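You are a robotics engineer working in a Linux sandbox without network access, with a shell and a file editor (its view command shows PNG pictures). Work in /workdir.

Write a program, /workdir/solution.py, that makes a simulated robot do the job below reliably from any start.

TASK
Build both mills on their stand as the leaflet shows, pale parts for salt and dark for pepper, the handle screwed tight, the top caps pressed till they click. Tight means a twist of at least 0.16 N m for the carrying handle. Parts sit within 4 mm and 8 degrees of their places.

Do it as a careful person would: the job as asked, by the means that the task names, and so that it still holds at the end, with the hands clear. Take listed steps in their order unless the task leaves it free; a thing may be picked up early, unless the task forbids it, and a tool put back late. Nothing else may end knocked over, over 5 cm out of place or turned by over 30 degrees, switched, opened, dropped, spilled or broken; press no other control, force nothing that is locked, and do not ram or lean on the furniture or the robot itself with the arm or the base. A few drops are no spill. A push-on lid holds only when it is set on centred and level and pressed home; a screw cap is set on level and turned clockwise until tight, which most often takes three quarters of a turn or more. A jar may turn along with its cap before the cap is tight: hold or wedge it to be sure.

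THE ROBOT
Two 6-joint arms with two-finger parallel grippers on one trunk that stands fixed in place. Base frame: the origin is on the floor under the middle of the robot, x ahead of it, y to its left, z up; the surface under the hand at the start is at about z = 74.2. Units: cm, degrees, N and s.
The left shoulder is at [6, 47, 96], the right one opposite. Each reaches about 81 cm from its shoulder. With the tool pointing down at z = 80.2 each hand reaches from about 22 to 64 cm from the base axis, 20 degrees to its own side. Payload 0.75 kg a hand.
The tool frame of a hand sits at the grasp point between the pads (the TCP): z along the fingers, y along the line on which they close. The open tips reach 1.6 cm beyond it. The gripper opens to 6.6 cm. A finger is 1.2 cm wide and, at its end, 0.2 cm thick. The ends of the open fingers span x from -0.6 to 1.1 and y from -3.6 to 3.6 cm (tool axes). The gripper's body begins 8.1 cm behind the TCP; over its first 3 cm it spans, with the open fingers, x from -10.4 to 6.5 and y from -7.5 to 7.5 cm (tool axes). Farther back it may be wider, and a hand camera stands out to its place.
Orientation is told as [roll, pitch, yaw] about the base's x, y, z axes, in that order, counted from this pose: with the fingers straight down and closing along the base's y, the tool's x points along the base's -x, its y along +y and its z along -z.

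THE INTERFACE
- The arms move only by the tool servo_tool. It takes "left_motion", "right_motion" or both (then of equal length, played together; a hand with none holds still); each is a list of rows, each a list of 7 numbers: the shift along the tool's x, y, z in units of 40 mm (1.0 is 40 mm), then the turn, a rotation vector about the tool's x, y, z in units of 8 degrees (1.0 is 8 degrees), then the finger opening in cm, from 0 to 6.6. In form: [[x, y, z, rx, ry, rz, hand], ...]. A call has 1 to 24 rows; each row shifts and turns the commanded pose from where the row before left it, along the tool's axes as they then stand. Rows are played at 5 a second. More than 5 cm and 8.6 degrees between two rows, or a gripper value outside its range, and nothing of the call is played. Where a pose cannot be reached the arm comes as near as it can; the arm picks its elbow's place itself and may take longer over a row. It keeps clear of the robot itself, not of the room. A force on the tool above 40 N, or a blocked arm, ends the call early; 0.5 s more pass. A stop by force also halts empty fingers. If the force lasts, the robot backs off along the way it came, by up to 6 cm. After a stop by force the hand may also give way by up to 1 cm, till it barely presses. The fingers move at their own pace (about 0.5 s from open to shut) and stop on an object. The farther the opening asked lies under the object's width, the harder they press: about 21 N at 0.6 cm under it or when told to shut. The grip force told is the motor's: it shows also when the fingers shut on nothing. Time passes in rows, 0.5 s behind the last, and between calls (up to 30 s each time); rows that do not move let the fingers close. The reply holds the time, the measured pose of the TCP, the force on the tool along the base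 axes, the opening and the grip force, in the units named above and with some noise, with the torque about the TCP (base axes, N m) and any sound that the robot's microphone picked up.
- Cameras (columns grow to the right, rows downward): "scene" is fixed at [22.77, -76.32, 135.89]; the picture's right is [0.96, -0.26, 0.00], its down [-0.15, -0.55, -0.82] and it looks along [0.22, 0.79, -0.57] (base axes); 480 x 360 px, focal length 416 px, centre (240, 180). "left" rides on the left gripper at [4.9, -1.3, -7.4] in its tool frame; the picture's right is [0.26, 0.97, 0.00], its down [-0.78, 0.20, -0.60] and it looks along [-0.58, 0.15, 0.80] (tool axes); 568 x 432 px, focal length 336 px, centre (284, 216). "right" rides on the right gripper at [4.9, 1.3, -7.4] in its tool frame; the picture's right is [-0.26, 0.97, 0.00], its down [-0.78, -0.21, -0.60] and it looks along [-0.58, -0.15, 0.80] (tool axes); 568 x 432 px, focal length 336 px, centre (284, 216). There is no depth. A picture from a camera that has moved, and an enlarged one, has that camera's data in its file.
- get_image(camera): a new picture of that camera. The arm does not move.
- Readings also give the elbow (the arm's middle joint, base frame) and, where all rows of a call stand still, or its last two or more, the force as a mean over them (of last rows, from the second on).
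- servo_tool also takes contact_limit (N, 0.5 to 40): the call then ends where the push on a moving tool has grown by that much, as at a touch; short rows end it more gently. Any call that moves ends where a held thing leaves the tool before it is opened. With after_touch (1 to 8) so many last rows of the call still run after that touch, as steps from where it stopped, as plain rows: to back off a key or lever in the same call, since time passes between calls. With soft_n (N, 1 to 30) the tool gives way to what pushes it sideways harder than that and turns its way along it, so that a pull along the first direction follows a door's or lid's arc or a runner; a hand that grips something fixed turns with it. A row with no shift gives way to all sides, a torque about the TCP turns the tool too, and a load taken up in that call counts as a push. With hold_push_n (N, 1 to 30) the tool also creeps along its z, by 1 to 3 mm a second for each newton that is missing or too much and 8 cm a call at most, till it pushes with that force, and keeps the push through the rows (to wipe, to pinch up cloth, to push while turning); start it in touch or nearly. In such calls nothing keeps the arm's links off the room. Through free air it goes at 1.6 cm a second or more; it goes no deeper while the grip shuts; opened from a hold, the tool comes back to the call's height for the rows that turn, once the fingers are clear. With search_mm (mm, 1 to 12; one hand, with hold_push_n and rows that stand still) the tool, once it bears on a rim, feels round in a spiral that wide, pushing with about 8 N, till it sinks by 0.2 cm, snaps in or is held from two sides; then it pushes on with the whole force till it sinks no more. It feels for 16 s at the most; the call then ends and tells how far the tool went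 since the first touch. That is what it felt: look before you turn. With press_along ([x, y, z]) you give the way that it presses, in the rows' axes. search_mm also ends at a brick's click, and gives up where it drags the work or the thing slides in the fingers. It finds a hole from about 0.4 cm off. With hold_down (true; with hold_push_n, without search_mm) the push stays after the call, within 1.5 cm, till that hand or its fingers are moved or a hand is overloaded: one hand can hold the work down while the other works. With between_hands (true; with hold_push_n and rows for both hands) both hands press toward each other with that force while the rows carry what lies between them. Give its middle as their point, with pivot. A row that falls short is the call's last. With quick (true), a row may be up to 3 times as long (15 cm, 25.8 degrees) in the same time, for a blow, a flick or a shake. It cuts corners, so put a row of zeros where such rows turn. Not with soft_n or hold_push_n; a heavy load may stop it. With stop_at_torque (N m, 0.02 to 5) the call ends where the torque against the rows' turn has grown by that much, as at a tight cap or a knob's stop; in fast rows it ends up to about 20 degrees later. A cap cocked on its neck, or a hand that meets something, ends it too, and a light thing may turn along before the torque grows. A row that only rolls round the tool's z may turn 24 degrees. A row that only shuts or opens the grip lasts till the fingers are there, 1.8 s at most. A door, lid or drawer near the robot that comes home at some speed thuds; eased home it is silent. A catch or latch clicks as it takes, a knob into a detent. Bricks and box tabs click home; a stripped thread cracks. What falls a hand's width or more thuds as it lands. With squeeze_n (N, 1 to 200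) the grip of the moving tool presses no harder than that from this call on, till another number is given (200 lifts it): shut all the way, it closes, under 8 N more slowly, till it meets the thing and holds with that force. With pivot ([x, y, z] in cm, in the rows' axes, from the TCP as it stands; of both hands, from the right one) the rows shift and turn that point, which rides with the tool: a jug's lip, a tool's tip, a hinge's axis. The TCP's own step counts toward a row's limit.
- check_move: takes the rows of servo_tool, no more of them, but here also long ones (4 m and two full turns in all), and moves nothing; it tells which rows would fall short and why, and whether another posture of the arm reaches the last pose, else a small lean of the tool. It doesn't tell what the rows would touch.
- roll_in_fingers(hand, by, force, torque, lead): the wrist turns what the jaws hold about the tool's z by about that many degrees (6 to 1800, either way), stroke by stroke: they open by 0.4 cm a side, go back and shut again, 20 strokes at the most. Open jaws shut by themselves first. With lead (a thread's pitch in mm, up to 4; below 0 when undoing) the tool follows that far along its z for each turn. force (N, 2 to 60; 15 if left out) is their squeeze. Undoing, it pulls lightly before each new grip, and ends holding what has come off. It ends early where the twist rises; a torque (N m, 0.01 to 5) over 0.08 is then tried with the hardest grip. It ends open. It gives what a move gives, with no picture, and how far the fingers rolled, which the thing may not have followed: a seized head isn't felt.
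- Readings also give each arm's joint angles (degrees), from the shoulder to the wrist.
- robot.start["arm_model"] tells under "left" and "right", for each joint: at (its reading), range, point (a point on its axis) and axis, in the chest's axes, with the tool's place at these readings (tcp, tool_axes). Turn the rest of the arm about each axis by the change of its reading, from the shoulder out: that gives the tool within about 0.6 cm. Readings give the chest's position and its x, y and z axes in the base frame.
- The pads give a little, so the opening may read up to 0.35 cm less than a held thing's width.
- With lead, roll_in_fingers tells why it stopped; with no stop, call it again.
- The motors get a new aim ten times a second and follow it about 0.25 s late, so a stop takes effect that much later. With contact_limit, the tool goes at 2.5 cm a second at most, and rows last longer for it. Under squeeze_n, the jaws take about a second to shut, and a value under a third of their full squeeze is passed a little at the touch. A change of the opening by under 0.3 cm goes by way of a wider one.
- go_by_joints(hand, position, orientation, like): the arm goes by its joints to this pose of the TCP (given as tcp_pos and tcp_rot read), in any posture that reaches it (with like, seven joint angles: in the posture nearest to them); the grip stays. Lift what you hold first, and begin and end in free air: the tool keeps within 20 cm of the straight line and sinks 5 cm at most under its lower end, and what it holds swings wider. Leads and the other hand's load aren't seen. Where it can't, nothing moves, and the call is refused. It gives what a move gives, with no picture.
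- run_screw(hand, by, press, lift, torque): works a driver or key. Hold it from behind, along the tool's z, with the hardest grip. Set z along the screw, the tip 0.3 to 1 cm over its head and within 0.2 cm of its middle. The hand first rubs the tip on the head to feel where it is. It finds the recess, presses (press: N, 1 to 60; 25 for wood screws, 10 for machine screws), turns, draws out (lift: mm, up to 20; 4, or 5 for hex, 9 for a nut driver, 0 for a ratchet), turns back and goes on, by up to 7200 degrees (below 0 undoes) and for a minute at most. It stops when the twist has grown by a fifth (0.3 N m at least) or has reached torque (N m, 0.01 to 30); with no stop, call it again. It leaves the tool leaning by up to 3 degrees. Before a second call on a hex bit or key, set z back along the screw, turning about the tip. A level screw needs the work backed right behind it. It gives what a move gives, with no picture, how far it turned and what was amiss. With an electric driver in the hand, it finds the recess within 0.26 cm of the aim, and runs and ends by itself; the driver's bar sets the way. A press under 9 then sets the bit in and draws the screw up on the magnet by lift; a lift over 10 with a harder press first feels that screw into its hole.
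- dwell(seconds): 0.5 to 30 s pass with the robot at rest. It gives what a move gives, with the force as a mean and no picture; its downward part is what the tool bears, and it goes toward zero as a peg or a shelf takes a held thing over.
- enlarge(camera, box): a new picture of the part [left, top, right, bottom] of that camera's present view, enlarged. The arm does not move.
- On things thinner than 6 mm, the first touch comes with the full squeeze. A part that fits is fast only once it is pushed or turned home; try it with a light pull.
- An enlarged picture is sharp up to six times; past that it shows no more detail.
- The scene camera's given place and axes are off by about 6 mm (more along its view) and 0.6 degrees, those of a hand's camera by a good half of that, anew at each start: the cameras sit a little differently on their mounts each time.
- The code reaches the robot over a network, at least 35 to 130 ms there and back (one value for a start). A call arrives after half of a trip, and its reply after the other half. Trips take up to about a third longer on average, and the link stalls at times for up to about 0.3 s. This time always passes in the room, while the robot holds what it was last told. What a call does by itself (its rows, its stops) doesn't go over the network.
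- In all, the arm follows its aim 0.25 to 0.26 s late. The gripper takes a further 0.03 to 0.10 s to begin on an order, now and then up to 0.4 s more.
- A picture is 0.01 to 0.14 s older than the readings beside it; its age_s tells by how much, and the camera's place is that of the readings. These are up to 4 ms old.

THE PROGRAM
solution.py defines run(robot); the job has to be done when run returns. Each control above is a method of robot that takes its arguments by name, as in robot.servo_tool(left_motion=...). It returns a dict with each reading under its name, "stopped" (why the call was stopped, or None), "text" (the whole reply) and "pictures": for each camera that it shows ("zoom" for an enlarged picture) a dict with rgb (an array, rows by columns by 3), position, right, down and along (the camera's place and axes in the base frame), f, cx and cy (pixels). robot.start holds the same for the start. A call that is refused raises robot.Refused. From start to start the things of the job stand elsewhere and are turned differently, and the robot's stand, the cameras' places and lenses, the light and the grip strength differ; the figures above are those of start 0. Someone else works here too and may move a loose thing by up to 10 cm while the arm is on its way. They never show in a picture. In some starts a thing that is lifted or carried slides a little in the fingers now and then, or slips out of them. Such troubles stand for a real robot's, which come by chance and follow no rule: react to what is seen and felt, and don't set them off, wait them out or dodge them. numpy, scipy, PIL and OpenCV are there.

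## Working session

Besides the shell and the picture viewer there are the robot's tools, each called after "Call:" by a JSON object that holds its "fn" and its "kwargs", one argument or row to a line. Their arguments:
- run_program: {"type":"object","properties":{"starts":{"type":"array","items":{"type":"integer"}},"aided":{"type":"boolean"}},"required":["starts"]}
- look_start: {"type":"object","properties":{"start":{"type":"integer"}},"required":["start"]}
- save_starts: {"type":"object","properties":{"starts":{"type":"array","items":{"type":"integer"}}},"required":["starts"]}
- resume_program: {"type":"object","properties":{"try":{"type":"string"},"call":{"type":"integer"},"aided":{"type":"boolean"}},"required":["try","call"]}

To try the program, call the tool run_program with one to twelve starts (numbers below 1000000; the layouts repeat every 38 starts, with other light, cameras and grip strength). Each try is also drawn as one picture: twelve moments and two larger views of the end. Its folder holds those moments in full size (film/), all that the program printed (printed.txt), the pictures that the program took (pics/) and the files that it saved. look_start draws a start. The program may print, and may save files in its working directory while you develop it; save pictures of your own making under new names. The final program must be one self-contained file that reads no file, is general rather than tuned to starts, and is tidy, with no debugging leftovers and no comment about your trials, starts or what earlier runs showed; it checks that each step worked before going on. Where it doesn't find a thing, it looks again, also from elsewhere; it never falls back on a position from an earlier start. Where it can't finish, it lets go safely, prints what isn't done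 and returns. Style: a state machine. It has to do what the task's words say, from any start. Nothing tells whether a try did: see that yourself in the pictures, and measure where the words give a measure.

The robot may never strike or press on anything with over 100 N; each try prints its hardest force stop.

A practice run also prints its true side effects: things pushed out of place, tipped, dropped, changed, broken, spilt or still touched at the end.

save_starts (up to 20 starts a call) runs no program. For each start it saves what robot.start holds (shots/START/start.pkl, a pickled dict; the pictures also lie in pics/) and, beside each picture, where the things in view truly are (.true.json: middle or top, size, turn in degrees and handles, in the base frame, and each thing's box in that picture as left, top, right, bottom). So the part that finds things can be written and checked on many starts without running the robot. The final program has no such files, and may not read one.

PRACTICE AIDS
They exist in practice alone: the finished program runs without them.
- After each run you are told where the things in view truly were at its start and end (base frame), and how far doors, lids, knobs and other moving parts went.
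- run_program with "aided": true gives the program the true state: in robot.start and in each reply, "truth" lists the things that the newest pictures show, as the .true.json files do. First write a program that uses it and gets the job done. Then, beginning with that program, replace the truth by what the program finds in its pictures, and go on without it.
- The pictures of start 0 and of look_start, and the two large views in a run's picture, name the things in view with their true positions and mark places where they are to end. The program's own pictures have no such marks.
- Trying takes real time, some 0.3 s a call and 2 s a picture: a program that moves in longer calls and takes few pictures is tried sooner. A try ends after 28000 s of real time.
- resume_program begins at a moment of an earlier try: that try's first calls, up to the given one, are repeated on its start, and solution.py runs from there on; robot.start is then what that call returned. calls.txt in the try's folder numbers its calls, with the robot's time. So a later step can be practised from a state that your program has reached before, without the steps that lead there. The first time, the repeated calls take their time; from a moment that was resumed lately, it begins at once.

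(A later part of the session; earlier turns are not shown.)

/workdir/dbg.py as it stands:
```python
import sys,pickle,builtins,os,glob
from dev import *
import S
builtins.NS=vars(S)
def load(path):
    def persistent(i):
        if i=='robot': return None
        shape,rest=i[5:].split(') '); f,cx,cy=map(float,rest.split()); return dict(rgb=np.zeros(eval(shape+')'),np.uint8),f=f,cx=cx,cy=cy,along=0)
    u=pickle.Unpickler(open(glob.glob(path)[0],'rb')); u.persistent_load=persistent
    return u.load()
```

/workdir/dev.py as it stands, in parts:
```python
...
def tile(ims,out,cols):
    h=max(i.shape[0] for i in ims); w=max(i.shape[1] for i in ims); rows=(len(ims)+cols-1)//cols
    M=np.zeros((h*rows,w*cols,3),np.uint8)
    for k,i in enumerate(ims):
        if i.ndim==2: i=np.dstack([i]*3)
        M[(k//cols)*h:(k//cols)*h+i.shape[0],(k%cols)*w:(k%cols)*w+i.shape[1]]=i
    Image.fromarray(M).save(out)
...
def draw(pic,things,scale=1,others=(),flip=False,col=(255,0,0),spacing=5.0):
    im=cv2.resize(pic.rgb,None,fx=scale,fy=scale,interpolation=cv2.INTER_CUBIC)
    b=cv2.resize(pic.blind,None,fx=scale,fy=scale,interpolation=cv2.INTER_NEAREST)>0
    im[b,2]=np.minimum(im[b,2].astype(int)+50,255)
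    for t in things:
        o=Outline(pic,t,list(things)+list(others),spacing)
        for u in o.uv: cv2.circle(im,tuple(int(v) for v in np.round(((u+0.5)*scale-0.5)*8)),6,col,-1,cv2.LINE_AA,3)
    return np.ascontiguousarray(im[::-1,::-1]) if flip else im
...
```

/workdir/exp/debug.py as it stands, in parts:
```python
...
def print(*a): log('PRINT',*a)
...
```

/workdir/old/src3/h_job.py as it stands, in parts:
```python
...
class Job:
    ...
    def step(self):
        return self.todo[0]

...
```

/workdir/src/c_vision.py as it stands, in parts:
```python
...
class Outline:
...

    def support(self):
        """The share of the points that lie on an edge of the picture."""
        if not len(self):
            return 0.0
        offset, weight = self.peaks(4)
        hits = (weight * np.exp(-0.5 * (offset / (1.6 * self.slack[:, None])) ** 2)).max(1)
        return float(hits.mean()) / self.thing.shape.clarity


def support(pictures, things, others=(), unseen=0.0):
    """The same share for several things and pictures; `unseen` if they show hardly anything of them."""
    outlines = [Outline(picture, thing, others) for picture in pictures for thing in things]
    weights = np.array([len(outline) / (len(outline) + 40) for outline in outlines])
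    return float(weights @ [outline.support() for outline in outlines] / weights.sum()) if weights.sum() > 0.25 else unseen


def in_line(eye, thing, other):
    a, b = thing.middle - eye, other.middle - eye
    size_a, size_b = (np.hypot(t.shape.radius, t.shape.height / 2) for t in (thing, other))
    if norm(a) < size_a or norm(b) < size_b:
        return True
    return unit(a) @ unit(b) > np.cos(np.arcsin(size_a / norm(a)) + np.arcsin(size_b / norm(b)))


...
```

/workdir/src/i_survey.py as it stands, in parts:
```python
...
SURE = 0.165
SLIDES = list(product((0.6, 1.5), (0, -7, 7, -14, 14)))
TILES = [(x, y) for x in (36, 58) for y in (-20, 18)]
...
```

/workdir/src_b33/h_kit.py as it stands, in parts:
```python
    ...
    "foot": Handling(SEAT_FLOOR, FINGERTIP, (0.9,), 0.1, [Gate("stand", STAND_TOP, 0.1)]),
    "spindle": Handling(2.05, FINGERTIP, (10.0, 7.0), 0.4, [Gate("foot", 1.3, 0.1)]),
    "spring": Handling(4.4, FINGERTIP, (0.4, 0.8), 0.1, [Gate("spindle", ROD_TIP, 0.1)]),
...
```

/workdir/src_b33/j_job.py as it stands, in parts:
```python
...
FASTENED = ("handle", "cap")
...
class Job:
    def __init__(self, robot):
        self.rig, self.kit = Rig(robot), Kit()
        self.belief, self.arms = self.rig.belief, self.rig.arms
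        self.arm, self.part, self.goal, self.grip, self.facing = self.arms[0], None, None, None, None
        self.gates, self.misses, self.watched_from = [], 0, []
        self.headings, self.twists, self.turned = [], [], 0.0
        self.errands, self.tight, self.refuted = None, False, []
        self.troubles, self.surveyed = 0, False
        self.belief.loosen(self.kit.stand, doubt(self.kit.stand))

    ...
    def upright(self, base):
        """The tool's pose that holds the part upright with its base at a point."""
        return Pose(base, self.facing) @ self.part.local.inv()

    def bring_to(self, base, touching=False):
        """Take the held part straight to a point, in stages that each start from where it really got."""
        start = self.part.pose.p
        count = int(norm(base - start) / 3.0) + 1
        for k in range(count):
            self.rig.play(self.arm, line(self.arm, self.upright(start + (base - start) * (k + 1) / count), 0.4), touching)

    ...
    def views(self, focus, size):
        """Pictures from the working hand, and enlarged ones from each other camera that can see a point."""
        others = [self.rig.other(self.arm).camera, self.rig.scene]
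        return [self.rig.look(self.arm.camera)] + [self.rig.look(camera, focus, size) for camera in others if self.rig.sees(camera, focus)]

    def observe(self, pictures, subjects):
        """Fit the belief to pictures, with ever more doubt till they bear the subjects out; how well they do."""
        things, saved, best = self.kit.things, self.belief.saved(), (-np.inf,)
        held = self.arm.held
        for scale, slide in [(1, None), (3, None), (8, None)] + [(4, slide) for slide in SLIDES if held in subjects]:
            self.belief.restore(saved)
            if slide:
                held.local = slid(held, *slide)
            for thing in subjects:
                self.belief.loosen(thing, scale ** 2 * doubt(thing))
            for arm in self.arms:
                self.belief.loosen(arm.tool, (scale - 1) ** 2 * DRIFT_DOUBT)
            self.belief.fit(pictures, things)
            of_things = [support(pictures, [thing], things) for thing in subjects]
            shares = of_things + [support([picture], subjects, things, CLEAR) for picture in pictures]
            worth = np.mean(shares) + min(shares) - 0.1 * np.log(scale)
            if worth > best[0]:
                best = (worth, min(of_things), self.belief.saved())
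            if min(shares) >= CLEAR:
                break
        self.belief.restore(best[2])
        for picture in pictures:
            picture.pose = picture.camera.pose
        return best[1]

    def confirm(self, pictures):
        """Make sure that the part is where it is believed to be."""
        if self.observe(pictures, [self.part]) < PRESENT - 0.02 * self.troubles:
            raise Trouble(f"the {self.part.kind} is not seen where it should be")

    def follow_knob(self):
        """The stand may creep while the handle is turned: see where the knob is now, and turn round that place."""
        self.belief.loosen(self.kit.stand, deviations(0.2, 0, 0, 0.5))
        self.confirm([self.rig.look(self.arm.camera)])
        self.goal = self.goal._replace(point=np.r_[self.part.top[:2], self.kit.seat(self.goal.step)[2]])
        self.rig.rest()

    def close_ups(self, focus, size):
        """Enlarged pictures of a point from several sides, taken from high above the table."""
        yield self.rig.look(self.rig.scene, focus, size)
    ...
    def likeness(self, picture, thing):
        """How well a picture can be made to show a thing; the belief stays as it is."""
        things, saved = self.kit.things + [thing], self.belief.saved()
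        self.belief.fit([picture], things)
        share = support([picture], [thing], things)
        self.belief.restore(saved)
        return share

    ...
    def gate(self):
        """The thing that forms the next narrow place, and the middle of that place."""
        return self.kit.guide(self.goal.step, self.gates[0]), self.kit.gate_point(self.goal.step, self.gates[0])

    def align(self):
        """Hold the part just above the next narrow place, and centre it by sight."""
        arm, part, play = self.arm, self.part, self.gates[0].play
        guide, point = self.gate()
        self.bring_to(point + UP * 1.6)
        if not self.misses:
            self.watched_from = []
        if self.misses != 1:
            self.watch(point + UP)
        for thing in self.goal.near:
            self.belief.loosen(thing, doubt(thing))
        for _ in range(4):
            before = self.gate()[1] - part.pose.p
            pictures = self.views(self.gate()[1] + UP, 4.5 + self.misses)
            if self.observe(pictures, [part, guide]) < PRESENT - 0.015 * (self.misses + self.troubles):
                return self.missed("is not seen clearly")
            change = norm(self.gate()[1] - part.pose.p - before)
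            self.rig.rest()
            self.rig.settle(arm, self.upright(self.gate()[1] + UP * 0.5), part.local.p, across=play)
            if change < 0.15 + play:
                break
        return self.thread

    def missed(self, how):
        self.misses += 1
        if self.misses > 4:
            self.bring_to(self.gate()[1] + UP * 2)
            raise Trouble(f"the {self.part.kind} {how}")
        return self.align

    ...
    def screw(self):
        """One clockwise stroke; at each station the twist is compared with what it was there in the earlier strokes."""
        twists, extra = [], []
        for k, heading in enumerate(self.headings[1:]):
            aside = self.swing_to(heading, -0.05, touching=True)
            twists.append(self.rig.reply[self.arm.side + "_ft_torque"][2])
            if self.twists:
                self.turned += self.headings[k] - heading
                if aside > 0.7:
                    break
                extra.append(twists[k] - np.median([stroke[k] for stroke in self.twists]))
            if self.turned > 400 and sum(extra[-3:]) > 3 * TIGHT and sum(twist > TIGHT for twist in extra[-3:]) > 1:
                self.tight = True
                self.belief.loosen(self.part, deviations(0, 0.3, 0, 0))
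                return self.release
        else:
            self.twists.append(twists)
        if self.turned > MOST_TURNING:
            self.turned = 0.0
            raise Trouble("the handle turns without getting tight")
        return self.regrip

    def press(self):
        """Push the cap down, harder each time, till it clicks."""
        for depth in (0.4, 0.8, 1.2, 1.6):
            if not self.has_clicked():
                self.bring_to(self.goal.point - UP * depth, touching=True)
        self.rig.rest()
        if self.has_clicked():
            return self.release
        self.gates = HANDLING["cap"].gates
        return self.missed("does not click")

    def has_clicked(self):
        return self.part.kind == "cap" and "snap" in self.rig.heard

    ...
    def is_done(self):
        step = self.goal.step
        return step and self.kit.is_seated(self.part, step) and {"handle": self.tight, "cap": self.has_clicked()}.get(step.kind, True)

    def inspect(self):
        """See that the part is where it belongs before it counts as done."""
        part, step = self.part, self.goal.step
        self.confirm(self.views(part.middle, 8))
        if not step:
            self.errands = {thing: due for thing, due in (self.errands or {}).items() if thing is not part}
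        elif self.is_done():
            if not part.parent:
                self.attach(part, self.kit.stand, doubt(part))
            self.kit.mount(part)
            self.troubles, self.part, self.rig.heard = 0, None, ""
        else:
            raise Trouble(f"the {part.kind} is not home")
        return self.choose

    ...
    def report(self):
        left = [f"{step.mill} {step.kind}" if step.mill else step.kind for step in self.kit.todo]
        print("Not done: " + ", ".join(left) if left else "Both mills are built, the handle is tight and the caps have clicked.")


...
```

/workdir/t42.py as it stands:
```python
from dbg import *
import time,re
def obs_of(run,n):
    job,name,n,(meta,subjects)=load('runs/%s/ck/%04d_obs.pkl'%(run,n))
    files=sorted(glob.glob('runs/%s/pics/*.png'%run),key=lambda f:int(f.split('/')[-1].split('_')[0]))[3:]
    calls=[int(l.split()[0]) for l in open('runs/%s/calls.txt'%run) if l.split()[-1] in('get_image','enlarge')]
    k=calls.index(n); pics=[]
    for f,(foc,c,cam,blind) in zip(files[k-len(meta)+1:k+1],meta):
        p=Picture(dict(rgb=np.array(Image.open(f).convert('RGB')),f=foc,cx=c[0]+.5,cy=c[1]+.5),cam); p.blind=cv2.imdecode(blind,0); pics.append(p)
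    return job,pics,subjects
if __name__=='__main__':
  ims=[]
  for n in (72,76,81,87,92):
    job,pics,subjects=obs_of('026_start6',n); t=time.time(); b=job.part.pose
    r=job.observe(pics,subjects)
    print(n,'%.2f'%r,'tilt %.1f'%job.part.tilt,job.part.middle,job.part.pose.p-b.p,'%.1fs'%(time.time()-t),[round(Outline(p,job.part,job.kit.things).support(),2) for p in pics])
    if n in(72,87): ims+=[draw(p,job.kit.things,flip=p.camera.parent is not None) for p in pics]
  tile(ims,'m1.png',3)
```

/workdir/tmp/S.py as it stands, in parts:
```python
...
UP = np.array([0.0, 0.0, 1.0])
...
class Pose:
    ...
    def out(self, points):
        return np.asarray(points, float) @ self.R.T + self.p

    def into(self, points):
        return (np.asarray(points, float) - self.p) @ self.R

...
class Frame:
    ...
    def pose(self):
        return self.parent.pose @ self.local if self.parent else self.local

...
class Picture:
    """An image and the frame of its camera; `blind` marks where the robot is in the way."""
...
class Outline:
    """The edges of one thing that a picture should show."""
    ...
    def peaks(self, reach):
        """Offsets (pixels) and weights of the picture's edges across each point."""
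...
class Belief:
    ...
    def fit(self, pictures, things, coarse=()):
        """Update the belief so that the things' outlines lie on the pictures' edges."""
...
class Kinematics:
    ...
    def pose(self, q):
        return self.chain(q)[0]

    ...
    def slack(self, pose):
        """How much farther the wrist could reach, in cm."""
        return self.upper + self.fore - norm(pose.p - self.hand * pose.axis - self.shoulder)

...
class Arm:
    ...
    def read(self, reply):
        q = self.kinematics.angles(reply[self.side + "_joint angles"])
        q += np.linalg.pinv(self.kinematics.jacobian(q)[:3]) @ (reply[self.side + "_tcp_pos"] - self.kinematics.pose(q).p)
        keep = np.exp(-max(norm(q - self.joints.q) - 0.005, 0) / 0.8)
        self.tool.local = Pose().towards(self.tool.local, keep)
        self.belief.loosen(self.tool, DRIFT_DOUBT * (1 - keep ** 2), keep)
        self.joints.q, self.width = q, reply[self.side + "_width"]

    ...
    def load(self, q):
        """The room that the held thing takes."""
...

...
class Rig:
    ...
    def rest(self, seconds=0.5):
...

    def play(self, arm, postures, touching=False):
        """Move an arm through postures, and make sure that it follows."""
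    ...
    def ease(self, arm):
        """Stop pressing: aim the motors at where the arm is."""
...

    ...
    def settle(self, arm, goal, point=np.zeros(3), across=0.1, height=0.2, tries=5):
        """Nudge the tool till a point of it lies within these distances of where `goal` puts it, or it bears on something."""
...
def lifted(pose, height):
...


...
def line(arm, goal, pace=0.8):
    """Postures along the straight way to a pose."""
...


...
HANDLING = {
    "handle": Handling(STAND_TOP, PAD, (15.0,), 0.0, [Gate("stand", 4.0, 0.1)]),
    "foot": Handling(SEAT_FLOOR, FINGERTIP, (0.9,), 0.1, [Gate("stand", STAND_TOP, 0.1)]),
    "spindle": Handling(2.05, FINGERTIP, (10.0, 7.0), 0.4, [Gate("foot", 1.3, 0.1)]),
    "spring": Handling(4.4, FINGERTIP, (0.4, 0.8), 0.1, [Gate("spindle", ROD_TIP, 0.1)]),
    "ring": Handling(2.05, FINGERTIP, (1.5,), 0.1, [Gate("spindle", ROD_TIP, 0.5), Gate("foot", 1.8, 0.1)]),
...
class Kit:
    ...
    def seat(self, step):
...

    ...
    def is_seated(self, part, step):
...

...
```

```bash
cd /workdir; cat > t64.py <<'E'
from t42 import *
import S
from multiprocessing import Pool
np.set_printoptions(precision=2,suppress=True,linewidth=200)
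def one(f):
    job,name,n,(png,foc,c,cam,blind,thing)=load(f)
    if thing.kind not in('spindle','handle'): return
    p=Picture(dict(rgb=cv2.imdecode(png,1),f=foc,cx=c[0]+.5,cy=c[1]+.5),cam); p.blind=cv2.imdecode(blind,0)
    things=job.kit.things+[thing]; at=thing.pose.p; job.belief.fit([p],things); o=Outline(p,thing,things)
    if not len(o): return
    off,w=o.peaks(4); hits=(w*np.exp(-0.5*(off/(1.6*o.slack[:,None]))**2)).max(1); z=thing.pose.into(o.points)[:,2]; k=z<2.45
    return f.split('/')[1],tuple(at.round(1).tolist()),round(thing.tilt/90),hits.mean(),hits[k].mean() if k.any() else np.nan,k.sum(),hits[~k].mean() if (~k).any() else np.nan
R=[r for r in Pool(2).map(one,sorted(glob.glob('runs/03*/ck/*_like.pkl'))) if r]
from itertools import groupby
for key,g in groupby(R,key=lambda r:r[:3]):
    g=np.array([r[3:] for r in g]); print(key,'all %.2f burr %.2f rod %.2f'%tuple(np.nanmedian(g[:,[0,1,3]],axis=0)),g[:,1],g[:,2].astype(int))
E
time python3 t64.py
```

```text
('030_start14', (60.5, -12.3, 74.8), 0) all 0.71 burr 0.60 rod 0.78 [0.64 0.59 0.6  0.59 0.65] [62 72 70 70 70]
('030_start14', (60.8, -5.6, 74.8), 0) all 0.64 burr 0.43 rod 0.75 [0.43 0.41 0.32 0.3  0.44 0.51 0.47] [44 52 52 52 52 54 52]
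('030_start14', (60.9, 0.3, 74.2), 0) all 0.57 burr 0.56 rod 0.61 [0.6  0.41 0.39 0.34 0.65 0.58 0.56] [44 52 52 52 52 52 52]
('030_start8', (61.0, -4.0, 74.8), 0) all 0.63 burr 0.60 rod 0.68 [0.65 0.6  0.55 0.52 0.6  0.6  0.53] [46 52 52 52 52 54 52]
('031_start14', (62.6, -0.5, 74.8), 0) all 0.66 burr 0.61 rod 0.70 [0.64 0.61 0.53 0.61 0.61 0.58 0.54] [44 52 52 52 52 52 52]
('031_start21', (61.4, -0.5, 74.8), 0) all 0.66 burr 0.56 rod 0.74 [0.67 0.38 0.56 0.65 0.62 0.53 0.53] [42 24 52 52 52 52 52]
('031_start21', (62.7, -0.8, 74.8), 0) all 0.73 burr 0.70 rod 0.73 [0.78 0.72 0.7  0.58 0.64 0.7  0.7 ] [28 38 39 44 39 21 36]
('033_start23', (63.6, 14.1, 74.8), 0) all 0.70 burr 0.60 rod 0.77 [0.63 0.6  0.59 0.6  0.54] [42 54 54 54 52]
('033_start24', (62.6, 3.9, 74.8), 0) all 0.69 burr 0.59 rod 0.74 [0.61 0.61 0.57 0.65 0.54 0.59 0.58] [42 52 52 52 52 52 52]
('033_start25', (62.1, -0.0, 74.8), 0) all 0.65 burr 0.58 rod 0.69 [0.5  0.6  0.55 0.64 0.62 0.58 0.21] [39 52 52 52 52 52 12]
('033_start26', (60.9, 0.3, 74.8), 0) all 0.67 burr 0.58 rod 0.75 [0.59 0.54 0.54 0.62 0.62 0.58 0.56] [44 52 52 52 52 52 52]
('033_start27', (61.5, 6.0, 74.8), 0) all 0.70 burr 0.60 rod 0.75 [0.61 0.56 0.6  0.62 0.58 0.58 0.64] [44 52 54 52 52 52  5]
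('033_start27', (40.1, 29.3, 74.8), 0) all 0.19 burr 0.37 rod 0.11 [0.4  0.29 0.35 0.4 ] [54 54 54 52]
('033_start27', (69.3, 8.5, 74.2), 0) all 0.28 burr 0.32 rod 0.26 [0.43 0.37 0.24 0.14 0.32] [42 52 52 52 52]
('033_start27', (70.0, -11.9, 74.2), 0) all 0.32 burr 0.42 rod 0.26 [0.44 0.34 0.23 0.42 0.44] [42 52 52 54 54]
('033_start27', (68.7, -21.6, 74.8), 0) all 0.31 burr 0.27 rod 0.34 [0.28 0.27 0.29 0.26] [42 52 56 54]
('033_start27', (69.7, -21.6, 74.2), 0) all 0.32 burr 0.30 rod 0.33 [0.28 0.31 0.36 0.28] [42 52 54 52]
('033_start27', (49.4, -7.2, 76.8), 0) all 0.28 burr 0.47 rod 0.21 [0.45 0.58 0.42 0.33 0.47 0.57 0.53] [34 37 41 51 44 44 43]
('033_start27', (49.5, -7.2, 76.1), 0) all 0.30 burr 0.48 rod 0.18 [0.48 0.44 0.49 0.44 0.42 0.54 0.52] [29 36 41 36 41 45 40]
('033_start27', (49.7, -6.8, 78.5), 0) all 0.28 burr 0.41 rod 0.25 [0.34 0.44 0.29 0.23 0.41 0.45 0.43] [44 29 52 52 54 56 54]
('033_start27', (32.5, -43.7, 74.8), 0) all 0.16 burr 0.09 rod 0.17 [0.09 0.08 0.14] [54 54 54]
('033_start27', (68.2, 18.9, 74.2), 0) all 0.26 burr 0.28 rod 0.23 [0.36 0.28 0.28 0.27] [42 52 54 52]
('033_start27', (69.5, -12.0, 74.2), 0) all 0.31 burr 0.41 rod 0.27 [0.48 0.35 0.28 0.43 0.41] [42 52 52 52 52]
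('033_start27', (69.8, 8.8, 74.2), 0) all 0.24 burr 0.27 rod 0.28 [0.41 0.35 0.24 0.13 0.27] [42 52 52 52 52]
('033_start27', (69.1, -12.7, 74.8), 0) all 0.33 burr 0.42 rod 0.25 [0.49 0.31 0.24 0.42 0.48] [42 52 52 52 52]
('033_start27', (69.7, -21.7, 74.2), 0) all 0.33 burr 0.31 rod 0.34 [0.36 0.32 0.3  0.3 ] [42 52 54 52]
('033_start27', (68.3, 18.9, 74.2), 0) all 0.27 burr 0.33 rod 0.23 [0.35 0.31 0.35 0.26] [42 52 54 52]
('033_start27', (69.3, -21.3, 74.8), 0) all 0.32 burr 0.32 rod 0.32 [0.26 0.37 0.35 0.29] [42 52 54 52]
('033_start27', (69.1, -12.8, 74.8), 0) all 0.34 burr 0.41 rod 0.29 [0.47 0.29 0.24 0.41 0.44] [42 52 52 52 52]
('033_start27', (70.7, -21.8, 74.2), 0) all 0.29 burr 0.32 rod 0.27 [0.31 0.3  0.35 0.32] [42 52 54 52]
('033_start27', (69.6, -12.0, 74.2), 0) all 0.32 burr 0.41 rod 0.27 [0.45 0.4  0.27 0.41 0.43] [42 52 52 52 54]
('033_start27', (32.7, -35.2, 74.2), 0) all 0.25 burr 0.17 rod 0.34 [0.22 0.07 0.11 0.22] [52 54 54 56]
('033_start27', (69.8, -11.9, 74.2), 0) all 0.31 burr 0.39 rod 0.25 [0.43 0.33 0.25 0.39 0.44] [42 52 52 52 52]
('033_start27', (69.0, -2.3, 74.2), 0) all 0.27 burr 0.25 rod 0.28 [0.41 0.12 0.08 0.14 0.35 0.37] [42 52 49 52 52 52]
('033_start27', (69.9, -1.8, 74.2), 0) all 0.26 burr 0.29 rod 0.26 [0.47 0.25 0.14 0.17 0.32 0.47] [42 52 52 52 52 52]
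('033_start27', (70.1, -11.8, 74.2), 0) all 0.32 burr 0.41 rod 0.25 [0.41 0.3  0.23 0.43 0.42] [42 52 52 54 54]
('033_start27', (68.9, -21.6, 74.8), 0) all 0.32 burr 0.27 rod 0.35 [0.28 0.29 0.24 0.25] [42 52 56 52]
('033_start27', (70.3, -21.8, 74.2), 0) all 0.31 burr 0.30 rod 0.32 [0.28 0.29 0.31 0.34] [42 52 54 52]
('033_start46', (60.5, -10.2, 74.8), 0) all 0.77 burr 0.62 rod 0.82 [0.62 0.67 0.65 0.63 0.62 0.57 0.57] [24 33 33 34 18 42 41]
('033_start46', (67.7, -30.3, 75.4), 1) all 0.55 burr 0.08 rod 0.79 [0.12 0.15 0.03 0.04] [33 48 41 43]
('033_start46', (68.2, -5.2, 75.4), 1) all 0.39 burr 0.29 rod 0.42 [0.35 0.29 0.09 0.29 0.2 ] [42 43 13 50 50]
('033_start46', (67.6, -9.5, 75.4), 1) all 0.59 burr 0.19 rod 0.79 [0.12 0.22 0.19 0.23 0.17 0.25 0.16] [34 52 50 37 48 41 41]
('033_start46', (67.3, -5.7, 75.4), 1) all 0.61 burr 0.14 rod 0.87 [0.14 0.16 0.16 0.22 0.1  0.1  0.06] [36 52 50 48 41 43 41]
real	0m33.372s
user	1m0.830s
sys	0m2.491s
```

```bash
cd /workdir; cat > t65.py <<'E'
import glob,re,numpy as np
tot=0; low=[]; mid=0
for f in sorted(glob.glob('runs/0[23]*_start*/out.txt')):
    if f<'runs/026': continue
    state=''
    for l in open(f):
        m=re.match(r'\d+ (\w+) ',l)
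        if m: state=m[1]
        m=re.match(r'   see (\d+) x(\d+) (\S+) (\w+) (.*?) moved (.*)',l)
        if not m: continue
        kind,v=m[5].split()[0].split(':'); w=min((float(a)*int(n)+25*.65)/(int(n)+25) for a,n in (s[:-1].split('(') for s in v.split('/')))
        tot+=1
        if float(m[3])>=0.52 and w<0.52: mid+=1
        if float(m[3])>=0.42 and w<0.48 and w<float(m[3]): low.append('%.2f %s %s %s'%(w,f.split('/')[1],state,l.strip()[:170]))
print(tot,mid); print('\n'.join(sorted(low)))
E
python3 t65.py
```

```text
4149 19
0.36 033_start27 align see 435 x2 0.53 rl spindle:0.93(30)/0.31(145) foot:0.00(0)/0.68(365) moved [0.15 0.56 0.62] tilt 3.5 true [50.0, -6.3, 83.2] tilt 25 err [ 0.02 -0.34  2.93]
0.38 033_start27 align see 438 x4 0.54 rl spindle:0.94(28)/0.33(145) foot:0.00(0)/0.68(367) moved [0.05 0.08 0.11] tilt 4.0 true [50.0, -6.3, 83.2] tilt 25 err [-0.01 -0.34  2.99]
0.40 033_start27 align see 430 x2 0.56 rl spindle:0.94(28)/0.36(146) foot:0.00(0)/0.69(367) moved [0.17 1.16 0.28] tilt 2.0 true [50.3, -5.7, 83.4] tilt 19 err [ 0.07 -0.07  2.74]
0.44 026_start18 align see 361 x1 0.62 lrs spindle:0.74(29)/0.40(150)/0.95(22) foot:0.00(0)/0.67(344)/0.60(174) moved [0.02 0.07 0.56] tilt 0.7 true [50.2, 1.8, 85.7] tilt 1 err [-0.33 -0.16  0
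0.46 026_start6 align see 495 x1 0.62 lrs spindle:0.88(38)/0.43(142)/0.64(122) foot:0.00(0)/0.65(297)/0.61(279) moved [-0.07  0.2   0.15] tilt 0.8 true [44.5, 9.3, 85.5] tilt 1 err [0.73 0.29 
0.48 026_start6 align see 502 x1 0.61 lrs spindle:0.90(38)/0.45(151)/0.60(128) foot:0.00(0)/0.60(227)/0.62(282) moved [0.01 0.08 0.03] tilt 0.3 true [44.7, 9.2, 84.4] tilt 0 err [0.66 0.18 0.1
```

```bash
cd /workdir; python3 - <<'E'
def rep(f,a,b):
    s=open('src/'+f).read(); assert s.count(a)==1,(f,a); open('src/'+f,'w').write(s.replace(a,b))
rep('c_vision.py','''    def support(self):
        """The share of the points that lie on an edge of the picture."""
        if not len(self):
            return 0.0
        offset, weight = self.peaks(4)
        hits = (weight * np.exp(-0.5 * (offset / (1.6 * self.slack[:, None])) ** 2)).max(1)
        return float(hits.mean()) / self.thing.shape.clarity
''','''    def support(self, up_to=np.inf):
        """The share of the points, up to a height on the thing, that lie on an edge of the picture."""
        chosen = self.thing.pose.into(self.points)[:, 2] < up_to
        if not chosen.any():
            return 0.0
        offset, weight = self.peaks(4)
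        hits = (weight * np.exp(-0.5 * (offset / (1.6 * self.slack[:, None])) ** 2)).max(1)
        return float(hits[chosen].mean()) / self.thing.shape.clarity
''')
rep('c_vision.py','''def in_line(eye''','''def weakest_support(pictures, thing, others):
    """The share in the picture that speaks most against a thing; a few points say little."""
    outlines = [Outline(picture, thing, others) for picture in pictures]
    return min((len(outline) * outline.support() + 25 * 0.65) / (len(outline) + 25) for outline in outlines)


def in_line(eye''')
rep('j_job.py','''            of_things = [support(pictures, [thing], things) for thing in subjects]
''','''            of_things = [support(pictures, [thing], things) for thing in subjects] + [weakest_support(pictures, self.part, things)]
''')
rep('j_job.py','''        """How well a picture can be made to show a thing; the belief stays as it is."""
        things, saved = self.kit.things + [thing], self.belief.saved()
        self.belief.fit([picture], things)
        share = support([picture], [thing], things)
''','''        """How well a picture can be made to show a thing, its base too, since any straight edge may pass for a rod."""
        things, saved = self.kit.things + [thing], self.belief.saved()
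        self.belief.fit([picture], things)
        share = min(support([picture], [thing], things), 1.4 * Outline(picture, thing, things).support(up_to=3.5))
''')
rep('i_survey.py','SLIDES = list(product((0.6, 1.5), (0, -7, 7, -14, 14)))','SLIDES = list(product((0.6, 1.5, 2.6), (0, -7, 7, -14, 14, -21, 21)))')
rep('j_job.py','[(4, slide) for slide in SLIDES if held in subjects]','[(4, slide) for slide in slides]')
rep('j_job.py','''        held = self.arm.held
        for scale''','''        held = self.arm.held
        slides = [slide for slide in SLIDES if held in subjects and slide[0] < held.shape.height]
        for scale''')
rep('h_kit.py','(10.0, 7.0), 0.4,','(10.0, 7.0), 0.5,')
rep('j_job.py','self.bring_to(point + UP * 1.6)','self.bring_to(point + UP * (1.6 + 0.5 * self.misses))')
E
cat > t66.py <<'E'
from t42 import *
ims=[]
for n in (430,435,438):
    job,pics,subjects=obs_of('033_start27',n); t=time.time(); b=job.part.pose
    r=job.observe(pics,subjects)
    print(n,'%.2f'%r,'tilt %.1f'%job.part.tilt,job.part.middle,job.part.pose.p-b.p,'%.1fs'%(time.time()-t),[round(Outline(p,job.part,job.kit.things).support(),2) for p in pics])
    ims+=[draw(p,job.kit.things,flip=p.camera.parent is not None) for p in pics]
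tile(ims[1::2]+ims[::2],'m1.png',3)
E
python3 t66.py
```

```text
430 0.68 tilt 18.8 [50.52 -5.27 83.35] [ 1.23  3.74 -2.16] 2.9s [0.89, 0.7]
435 0.67 tilt 24.5 [50.23 -5.83 83.14] [ 1.21  3.63 -1.77] 3.6s [0.84, 0.68]
438 0.66 tilt 25.3 [50.28 -5.76 83.13] [ 1.23  3.24 -2.31] 6.4s [0.92, 0.66]
```

View /workdir/m1.png

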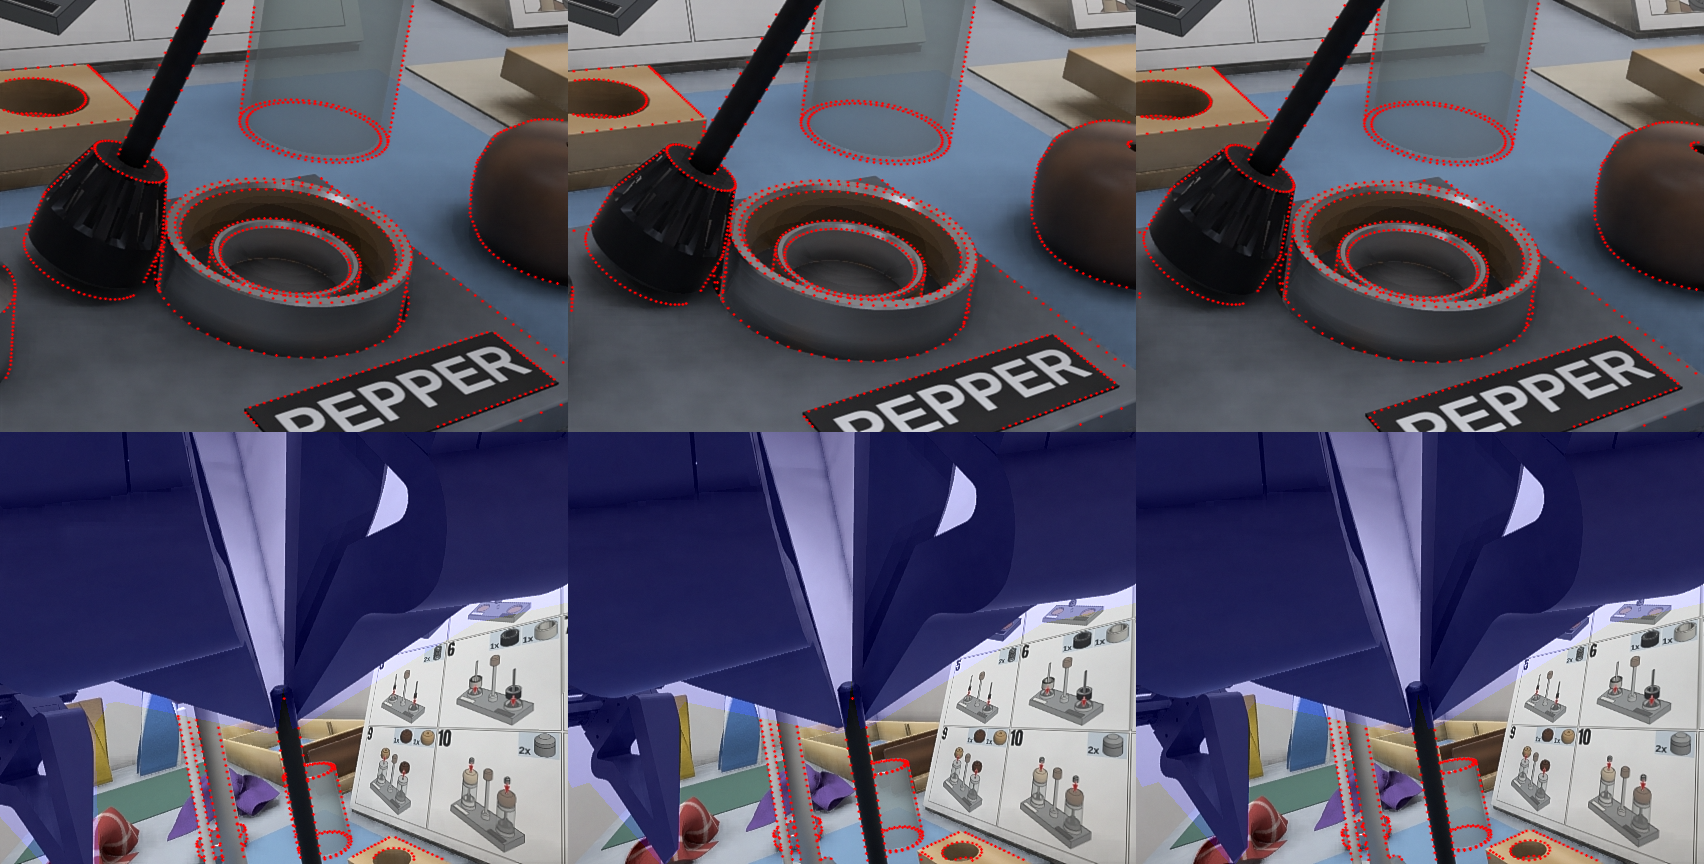

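```bash
cd /workdir; python3 - <<'E'
def rep(f,a,b):
    s=open('src/'+f).read(); assert s.count(a)==1,(f,a); open('src/'+f,'w').write(s.replace(a,b))
rep('j_job.py','''            self.rig.rest()
            self.rig.settle(arm, self.upright(self.gate()[1] + UP * 0.5)''','''            self.rig.rest()
            if change > 1.0:
                self.hover()
            self.rig.settle(arm, self.upright(self.gate()[1] + UP * 0.5)''')
rep('j_job.py','''        self.bring_to(point + UP * (1.6 + 0.5 * self.misses))
''','''        self.hover()
''')
rep('j_job.py','''    def align(self):
''','''    def hover(self):
        """Take the part over the next narrow place, the higher the more often it has missed, and up before across."""
        point = self.gate()[1] + UP * (1.6 + 0.5 * self.misses)
        if self.part.pose.p[2] < point[2] - 1.4:
            self.rig.play(self.arm, line(self.arm, lifted(self.arm.tool.pose, point[2] - self.part.pose.p[2])))
        self.bring_to(point)

    def align(self):
''')
rep('j_job.py','''            self.bring_to(self.gate()[1] + UP * 2)
            raise''','''            self.hover()
            raise''')
rep('j_job.py','''        """Push the cap down, harder each time, till it clicks."""''','''        """Push the cap down, harder each time, till it clicks; should the click be missed, it must be seen to lie flush."""''')
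rep('j_job.py','''        if self.has_clicked():
            return self.release
        self.gates = HANDLING["cap"].gates
        return self.missed("does not click")
''','''        if not self.has_clicked():
            self.rig.ease(self.arm)
            self.confirm(self.views(self.part.middle, 4.5))
            if not self.kit.is_seated(self.part, self.goal.step):
                self.gates = HANDLING["cap"].gates
                return self.missed("does not click")
            print(f"No click was heard, but the {self.goal.step.mill} cap lies flush after a hard press.")
        self.fastened = True
        return self.release
''')
rep('j_job.py','self.errands, self.tight, self.refuted','self.errands, self.fastened, self.refuted')
rep('j_job.py','self.tight = True','self.fastened = True')
rep('j_job.py','''and {"handle": self.tight, "cap": self.has_clicked()}.get(step.kind, True)''','''and (step.kind not in FASTENED or self.fastened or self.has_clicked())''')
rep('j_job.py','self.troubles, self.part, self.rig.heard = 0, None, ""','self.troubles, self.part, self.fastened, self.rig.heard = 0, None, False, ""')
rep('j_job.py','"Both mills are built, the handle is tight and the caps have clicked."','"Both mills are built, the handle is tight and the caps are home."')
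E
cat exp/r32.py; cat > t67.py <<'E'
from t42 import *
for f in sorted(glob.glob('runs/03[13]_*/ck/*_report.pkl')):
    job,name,n,_=load(f)
    print(f.split('/')[1],[ (t.pose.p-job.kit.seat(s)).round(2).tolist() for s,t in job.kit.built.items() if s.kind=='cap'])
E
python3 t67.py
```

```text
def run(robot):
    job,state=restore('/workdir/runs/031_start21/ck/0095_engage.pkl',Spy(robot))
    drive(job,state,lambda job,state:len(job.kit.todo)<16)
031_start14 [[0.2, -0.05, 0.15], [0.22, 0.25, 0.17]]
031_start21 [[0.26, -0.18, 0.23], [0.33, 0.12, 0.15]]
033_start22 [[0.03, -0.2, 0.16], [0.2, 0.32, 0.16]]
033_start23 [[0.18, -0.26, 0.22], [0.4, 0.26, 0.19]]
033_start24 [[0.18, -0.21, 0.16], [0.11, 0.32, 0.2]]
033_start25 [[0.37, -0.25, 0.2], [0.18, 0.4, 0.2]]
033_start26 [[0.3, -0.09, 0.15], [0.31, 0.37, 0.2]]
033_start27 []
033_start31 [[0.37, -0.3, 0.17], [0.29, 0.23, 0.21]]
033_start32 [[0.25, -0.27, 0.18], [0.36, 0.37, 0.23]]
033_start35 [[0.19, -0.07, 0.18]]
033_start46 []
```

```bash
cd /workdir; ls start0 start0/pics; python3 - <<'E'
import json,glob
f=sorted(glob.glob('shots/*/pics/*scene*.true.json')+glob.glob('shots/*/*scene*.true.json'))[0]
d=json.load(open(f)); print(f); print(json.dumps(d)[:1800])
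E
python3 - <<'E'
from t42 import *
np.set_printoptions(precision=2,suppress=True,linewidth=200)
for f in sorted(glob.glob('runs/03[13]_*/ck/*_report.pkl')):
    job,name,n,_=load(f); st=job.kit.stand.pose
    print(f.split('/')[1],*['%s%s'%(s.kind[:2],(st.into(t.pose.p)-st.into(job.kit.seat(s)))[:2]) for s,t in job.kit.built.items() if s.mill=='salt' and s.kind in('foot','ring','barrel','collar','head','cap')])
E
```

```text
start0:
pics

start0/pics:
000_left.json
000_left.png
000_right.json
000_right.png
000_scene.json
000_scene.png
shots/0/pics/000_scene.true.json
{"time_s": 0.0, "things": [{"name": "mill stand", "centre": [49.2, -5.5, 76.1], "size": [22.4, 9.5, 4.0], "yaw": -90.0, "tilt": 0, "foot_top_z": [74.1, 78.1], "box": [239, 174, 309, 246]}, {"name": "mill foot", "centre": [30.3, 2.5, 75.0], "size": [5.2, 5.2, 1.8], "yaw": -44.0, "tilt": 0, "foot_top_z": [74.1, 75.9], "box": [173, 191, 195, 210]}, {"name": "salt spindle", "centre": [61.5, 0.5, 81.5], "size": [2.6, 2.6, 13.6], "yaw": -90.0, "tilt": 0, "foot_top_z": [74.7, 88.3], "box": [305, 138, 316, 185]}, {"name": "mill spring", "centre": [39.4, -7.0, 75.1], "size": [1.4, 1.4, 2.0], "yaw": -65.0, "tilt": 0, "foot_top_z": [74.1, 76.1], "box": [228, 213, 234, 224]}, {"name": "grinding ring", "centre": [30.5, 16.7, 75.6], "size": [4.4, 4.4, 2.8], "yaw": -164.0, "tilt": 0, "foot_top_z": [74.1, 77.0], "box": [167, 159, 185, 176]}, {"name": "mill barrel", "centre": [60.9, 12.2, 77.6], "size": [5.2, 5.2, 7.0], "yaw": -173.0, "tilt": 0, "foot_top_z": [74.1, 81.1], "box": [281, 137, 302, 169]}, {"name": "guide collar", "centre": [39.2, 16.7, 75.0], "size": [5.2, 5.2, 1.6], "yaw": -98.0, "tilt": 0, "foot_top_z": [74.1, 75.8], "box": [199, 157, 219, 171]}, {"name": "salt head", "centre": [51.9, 17.7, 75.7], "size": [5.4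, 5.4, 3.2], "yaw": -77.0, "tilt": 3, "foot_top_z": [73.9, 77.5]}, {"name": "mill foot", "centre": [32.0, -6.5, 75.0], "size": [5.2, 5.2, 1.8], "yaw": -90.0, "tilt": 0, "foot_top_z": [74.1, 75.9], "box": [186, 213, 210, 234]}, {"name": "pepper spindle", "centre": [61.5, -5.5, 81.5], "size": [2.6, 2.6, 13.6], "yaw": -90.0, "tilt": 0, "foot_top_z": [74.7, 88.3], "box": [315, 151, 327, 200]}, {"name": "mill spring", "centre": [32.8, -27.1, 75.1], "size": [1.4, 1.4, 2.0], "yaw": 34.0, "tilt": 0, "foot_top_z": [74.1, 76.1], "box": [219, 287, 227, 300]}, {"name": "grindin
031_start14 fo[0.04 0.01] ri[0.1 0.1] ba[0.15 0.19] co[0.09 0.23] he[0.15 0.28] ca[0.05 0.2 ]
031_start21 fo[0.03 0.09] ri[0.07 0.18] ba[0.07 0.14] co[0.05 0.28] he[0.   0.21] ca[0.08 0.31]
033_start22 fo[ 0.17 -0.04] ri[ 0.27 -0.06] ba[ 0.29 -0.08] co[ 0.23 -0.02] he[ 0.27 -0.  ] ca[0.2  0.02]
033_start23 fo[ 0.2  -0.08] ri[0.28 0.01] ba[ 0.27 -0.05] co[0.25 0.11] he[0.28 0.15] ca[0.25 0.2 ]
033_start24 fo[0.19 0.07] ri[0.23 0.13] ba[0.23 0.19] co[0.23 0.21] he[0.19 0.14] ca[0.2  0.19]
033_start25 fo[ 0.18 -0.  ] ri[0.22 0.14] ba[0.35 0.12] co[0.27 0.28] he[0.28 0.4 ] ca[0.25 0.37]
033_start26 fo[0.08 0.02] ri[0.04 0.1 ] ba[0.13 0.13] co[0.11 0.26] he[0.08 0.32] ca[0.09 0.31]
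033_start27 fo[-0.    0.05]
033_start31 fo[0.22 0.04] ri[0.24 0.15] ba[0.29 0.27] co[0.16 0.28] he[0.2  0.29] ca[0.3  0.37]
033_start32 fo[0.29 0.1 ] ri[0.27 0.18] ba[0.37 0.17] co[0.32 0.24] he[0.27 0.33] ca[0.28 0.25]
033_start35 fo[0.07 0.05] ri[0.09 0.1 ] ba[0.15 0.03] co[0.14 0.15] he[0.21 0.18] ca[0.07 0.19]
033_start46 fo[ 0.17 -0.07]
```

View /workdir/start0/pics/000_scene.png

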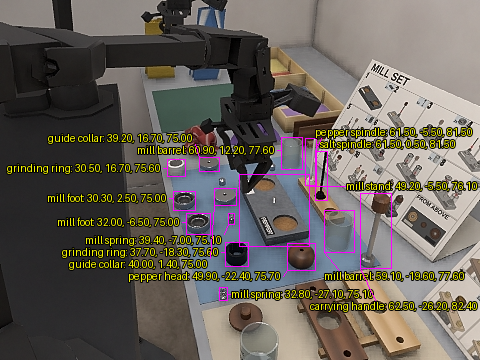

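```bash
cd /workdir; ls; wc -l src/*; ls runs | tail -15
```

```text
build.py
dbg.py
dev.py
exp
lib0.py
m1.png
mont.py
old
pics
runs
shots
solution.py
src
src_b29
src_b33
start0
t1.py
t10.py
t11.py
t12.py
t13.py
t14.py
t15.py
t16.py
t17.py
t18.py
t2.py
t20.py
t21.py
t22.py
t23.py
t24.py
t25.py
t26.py
t27.py
t28.py
t29.py
t3.py
t30.py
t31.py
t32.py
t33.py
t34.py
t35.py
t36.py
t37.py
t38.py
t39.py
t4.py
t40.py
t41.py
t42.py
t43.py
t44.py
t45.py
t46.py
t47.py
t48.py
t49.py
t5.py
t50.py
t51.py
t52.py
t53.py
t54.py
t55.py
t56.py
t57.py
t58.py
t59.py
t6.py
t60.py
t61.py
t62.py
t63.py
t64.py
t65.py
t66.py
t67.py
t7.py
t8.py
t9.py
tmp
    73 src/a_base.py
   183 src/b_shapes.py
   342 src/c_vision.py
    67 src/d_kin.py
   308 src/e_arm.py
   150 src/f_plan.py
   106 src/g_find.py
   208 src/h_kit.py
   140 src/i_survey.py
   506 src/j_job.py
  2083 total
030_start34
030_start8
031_start14
031_start21
032_start21
033_start22
033_start23
033_start24
033_start25
033_start26
033_start27
033_start31
033_start32
033_start35
033_start46
```

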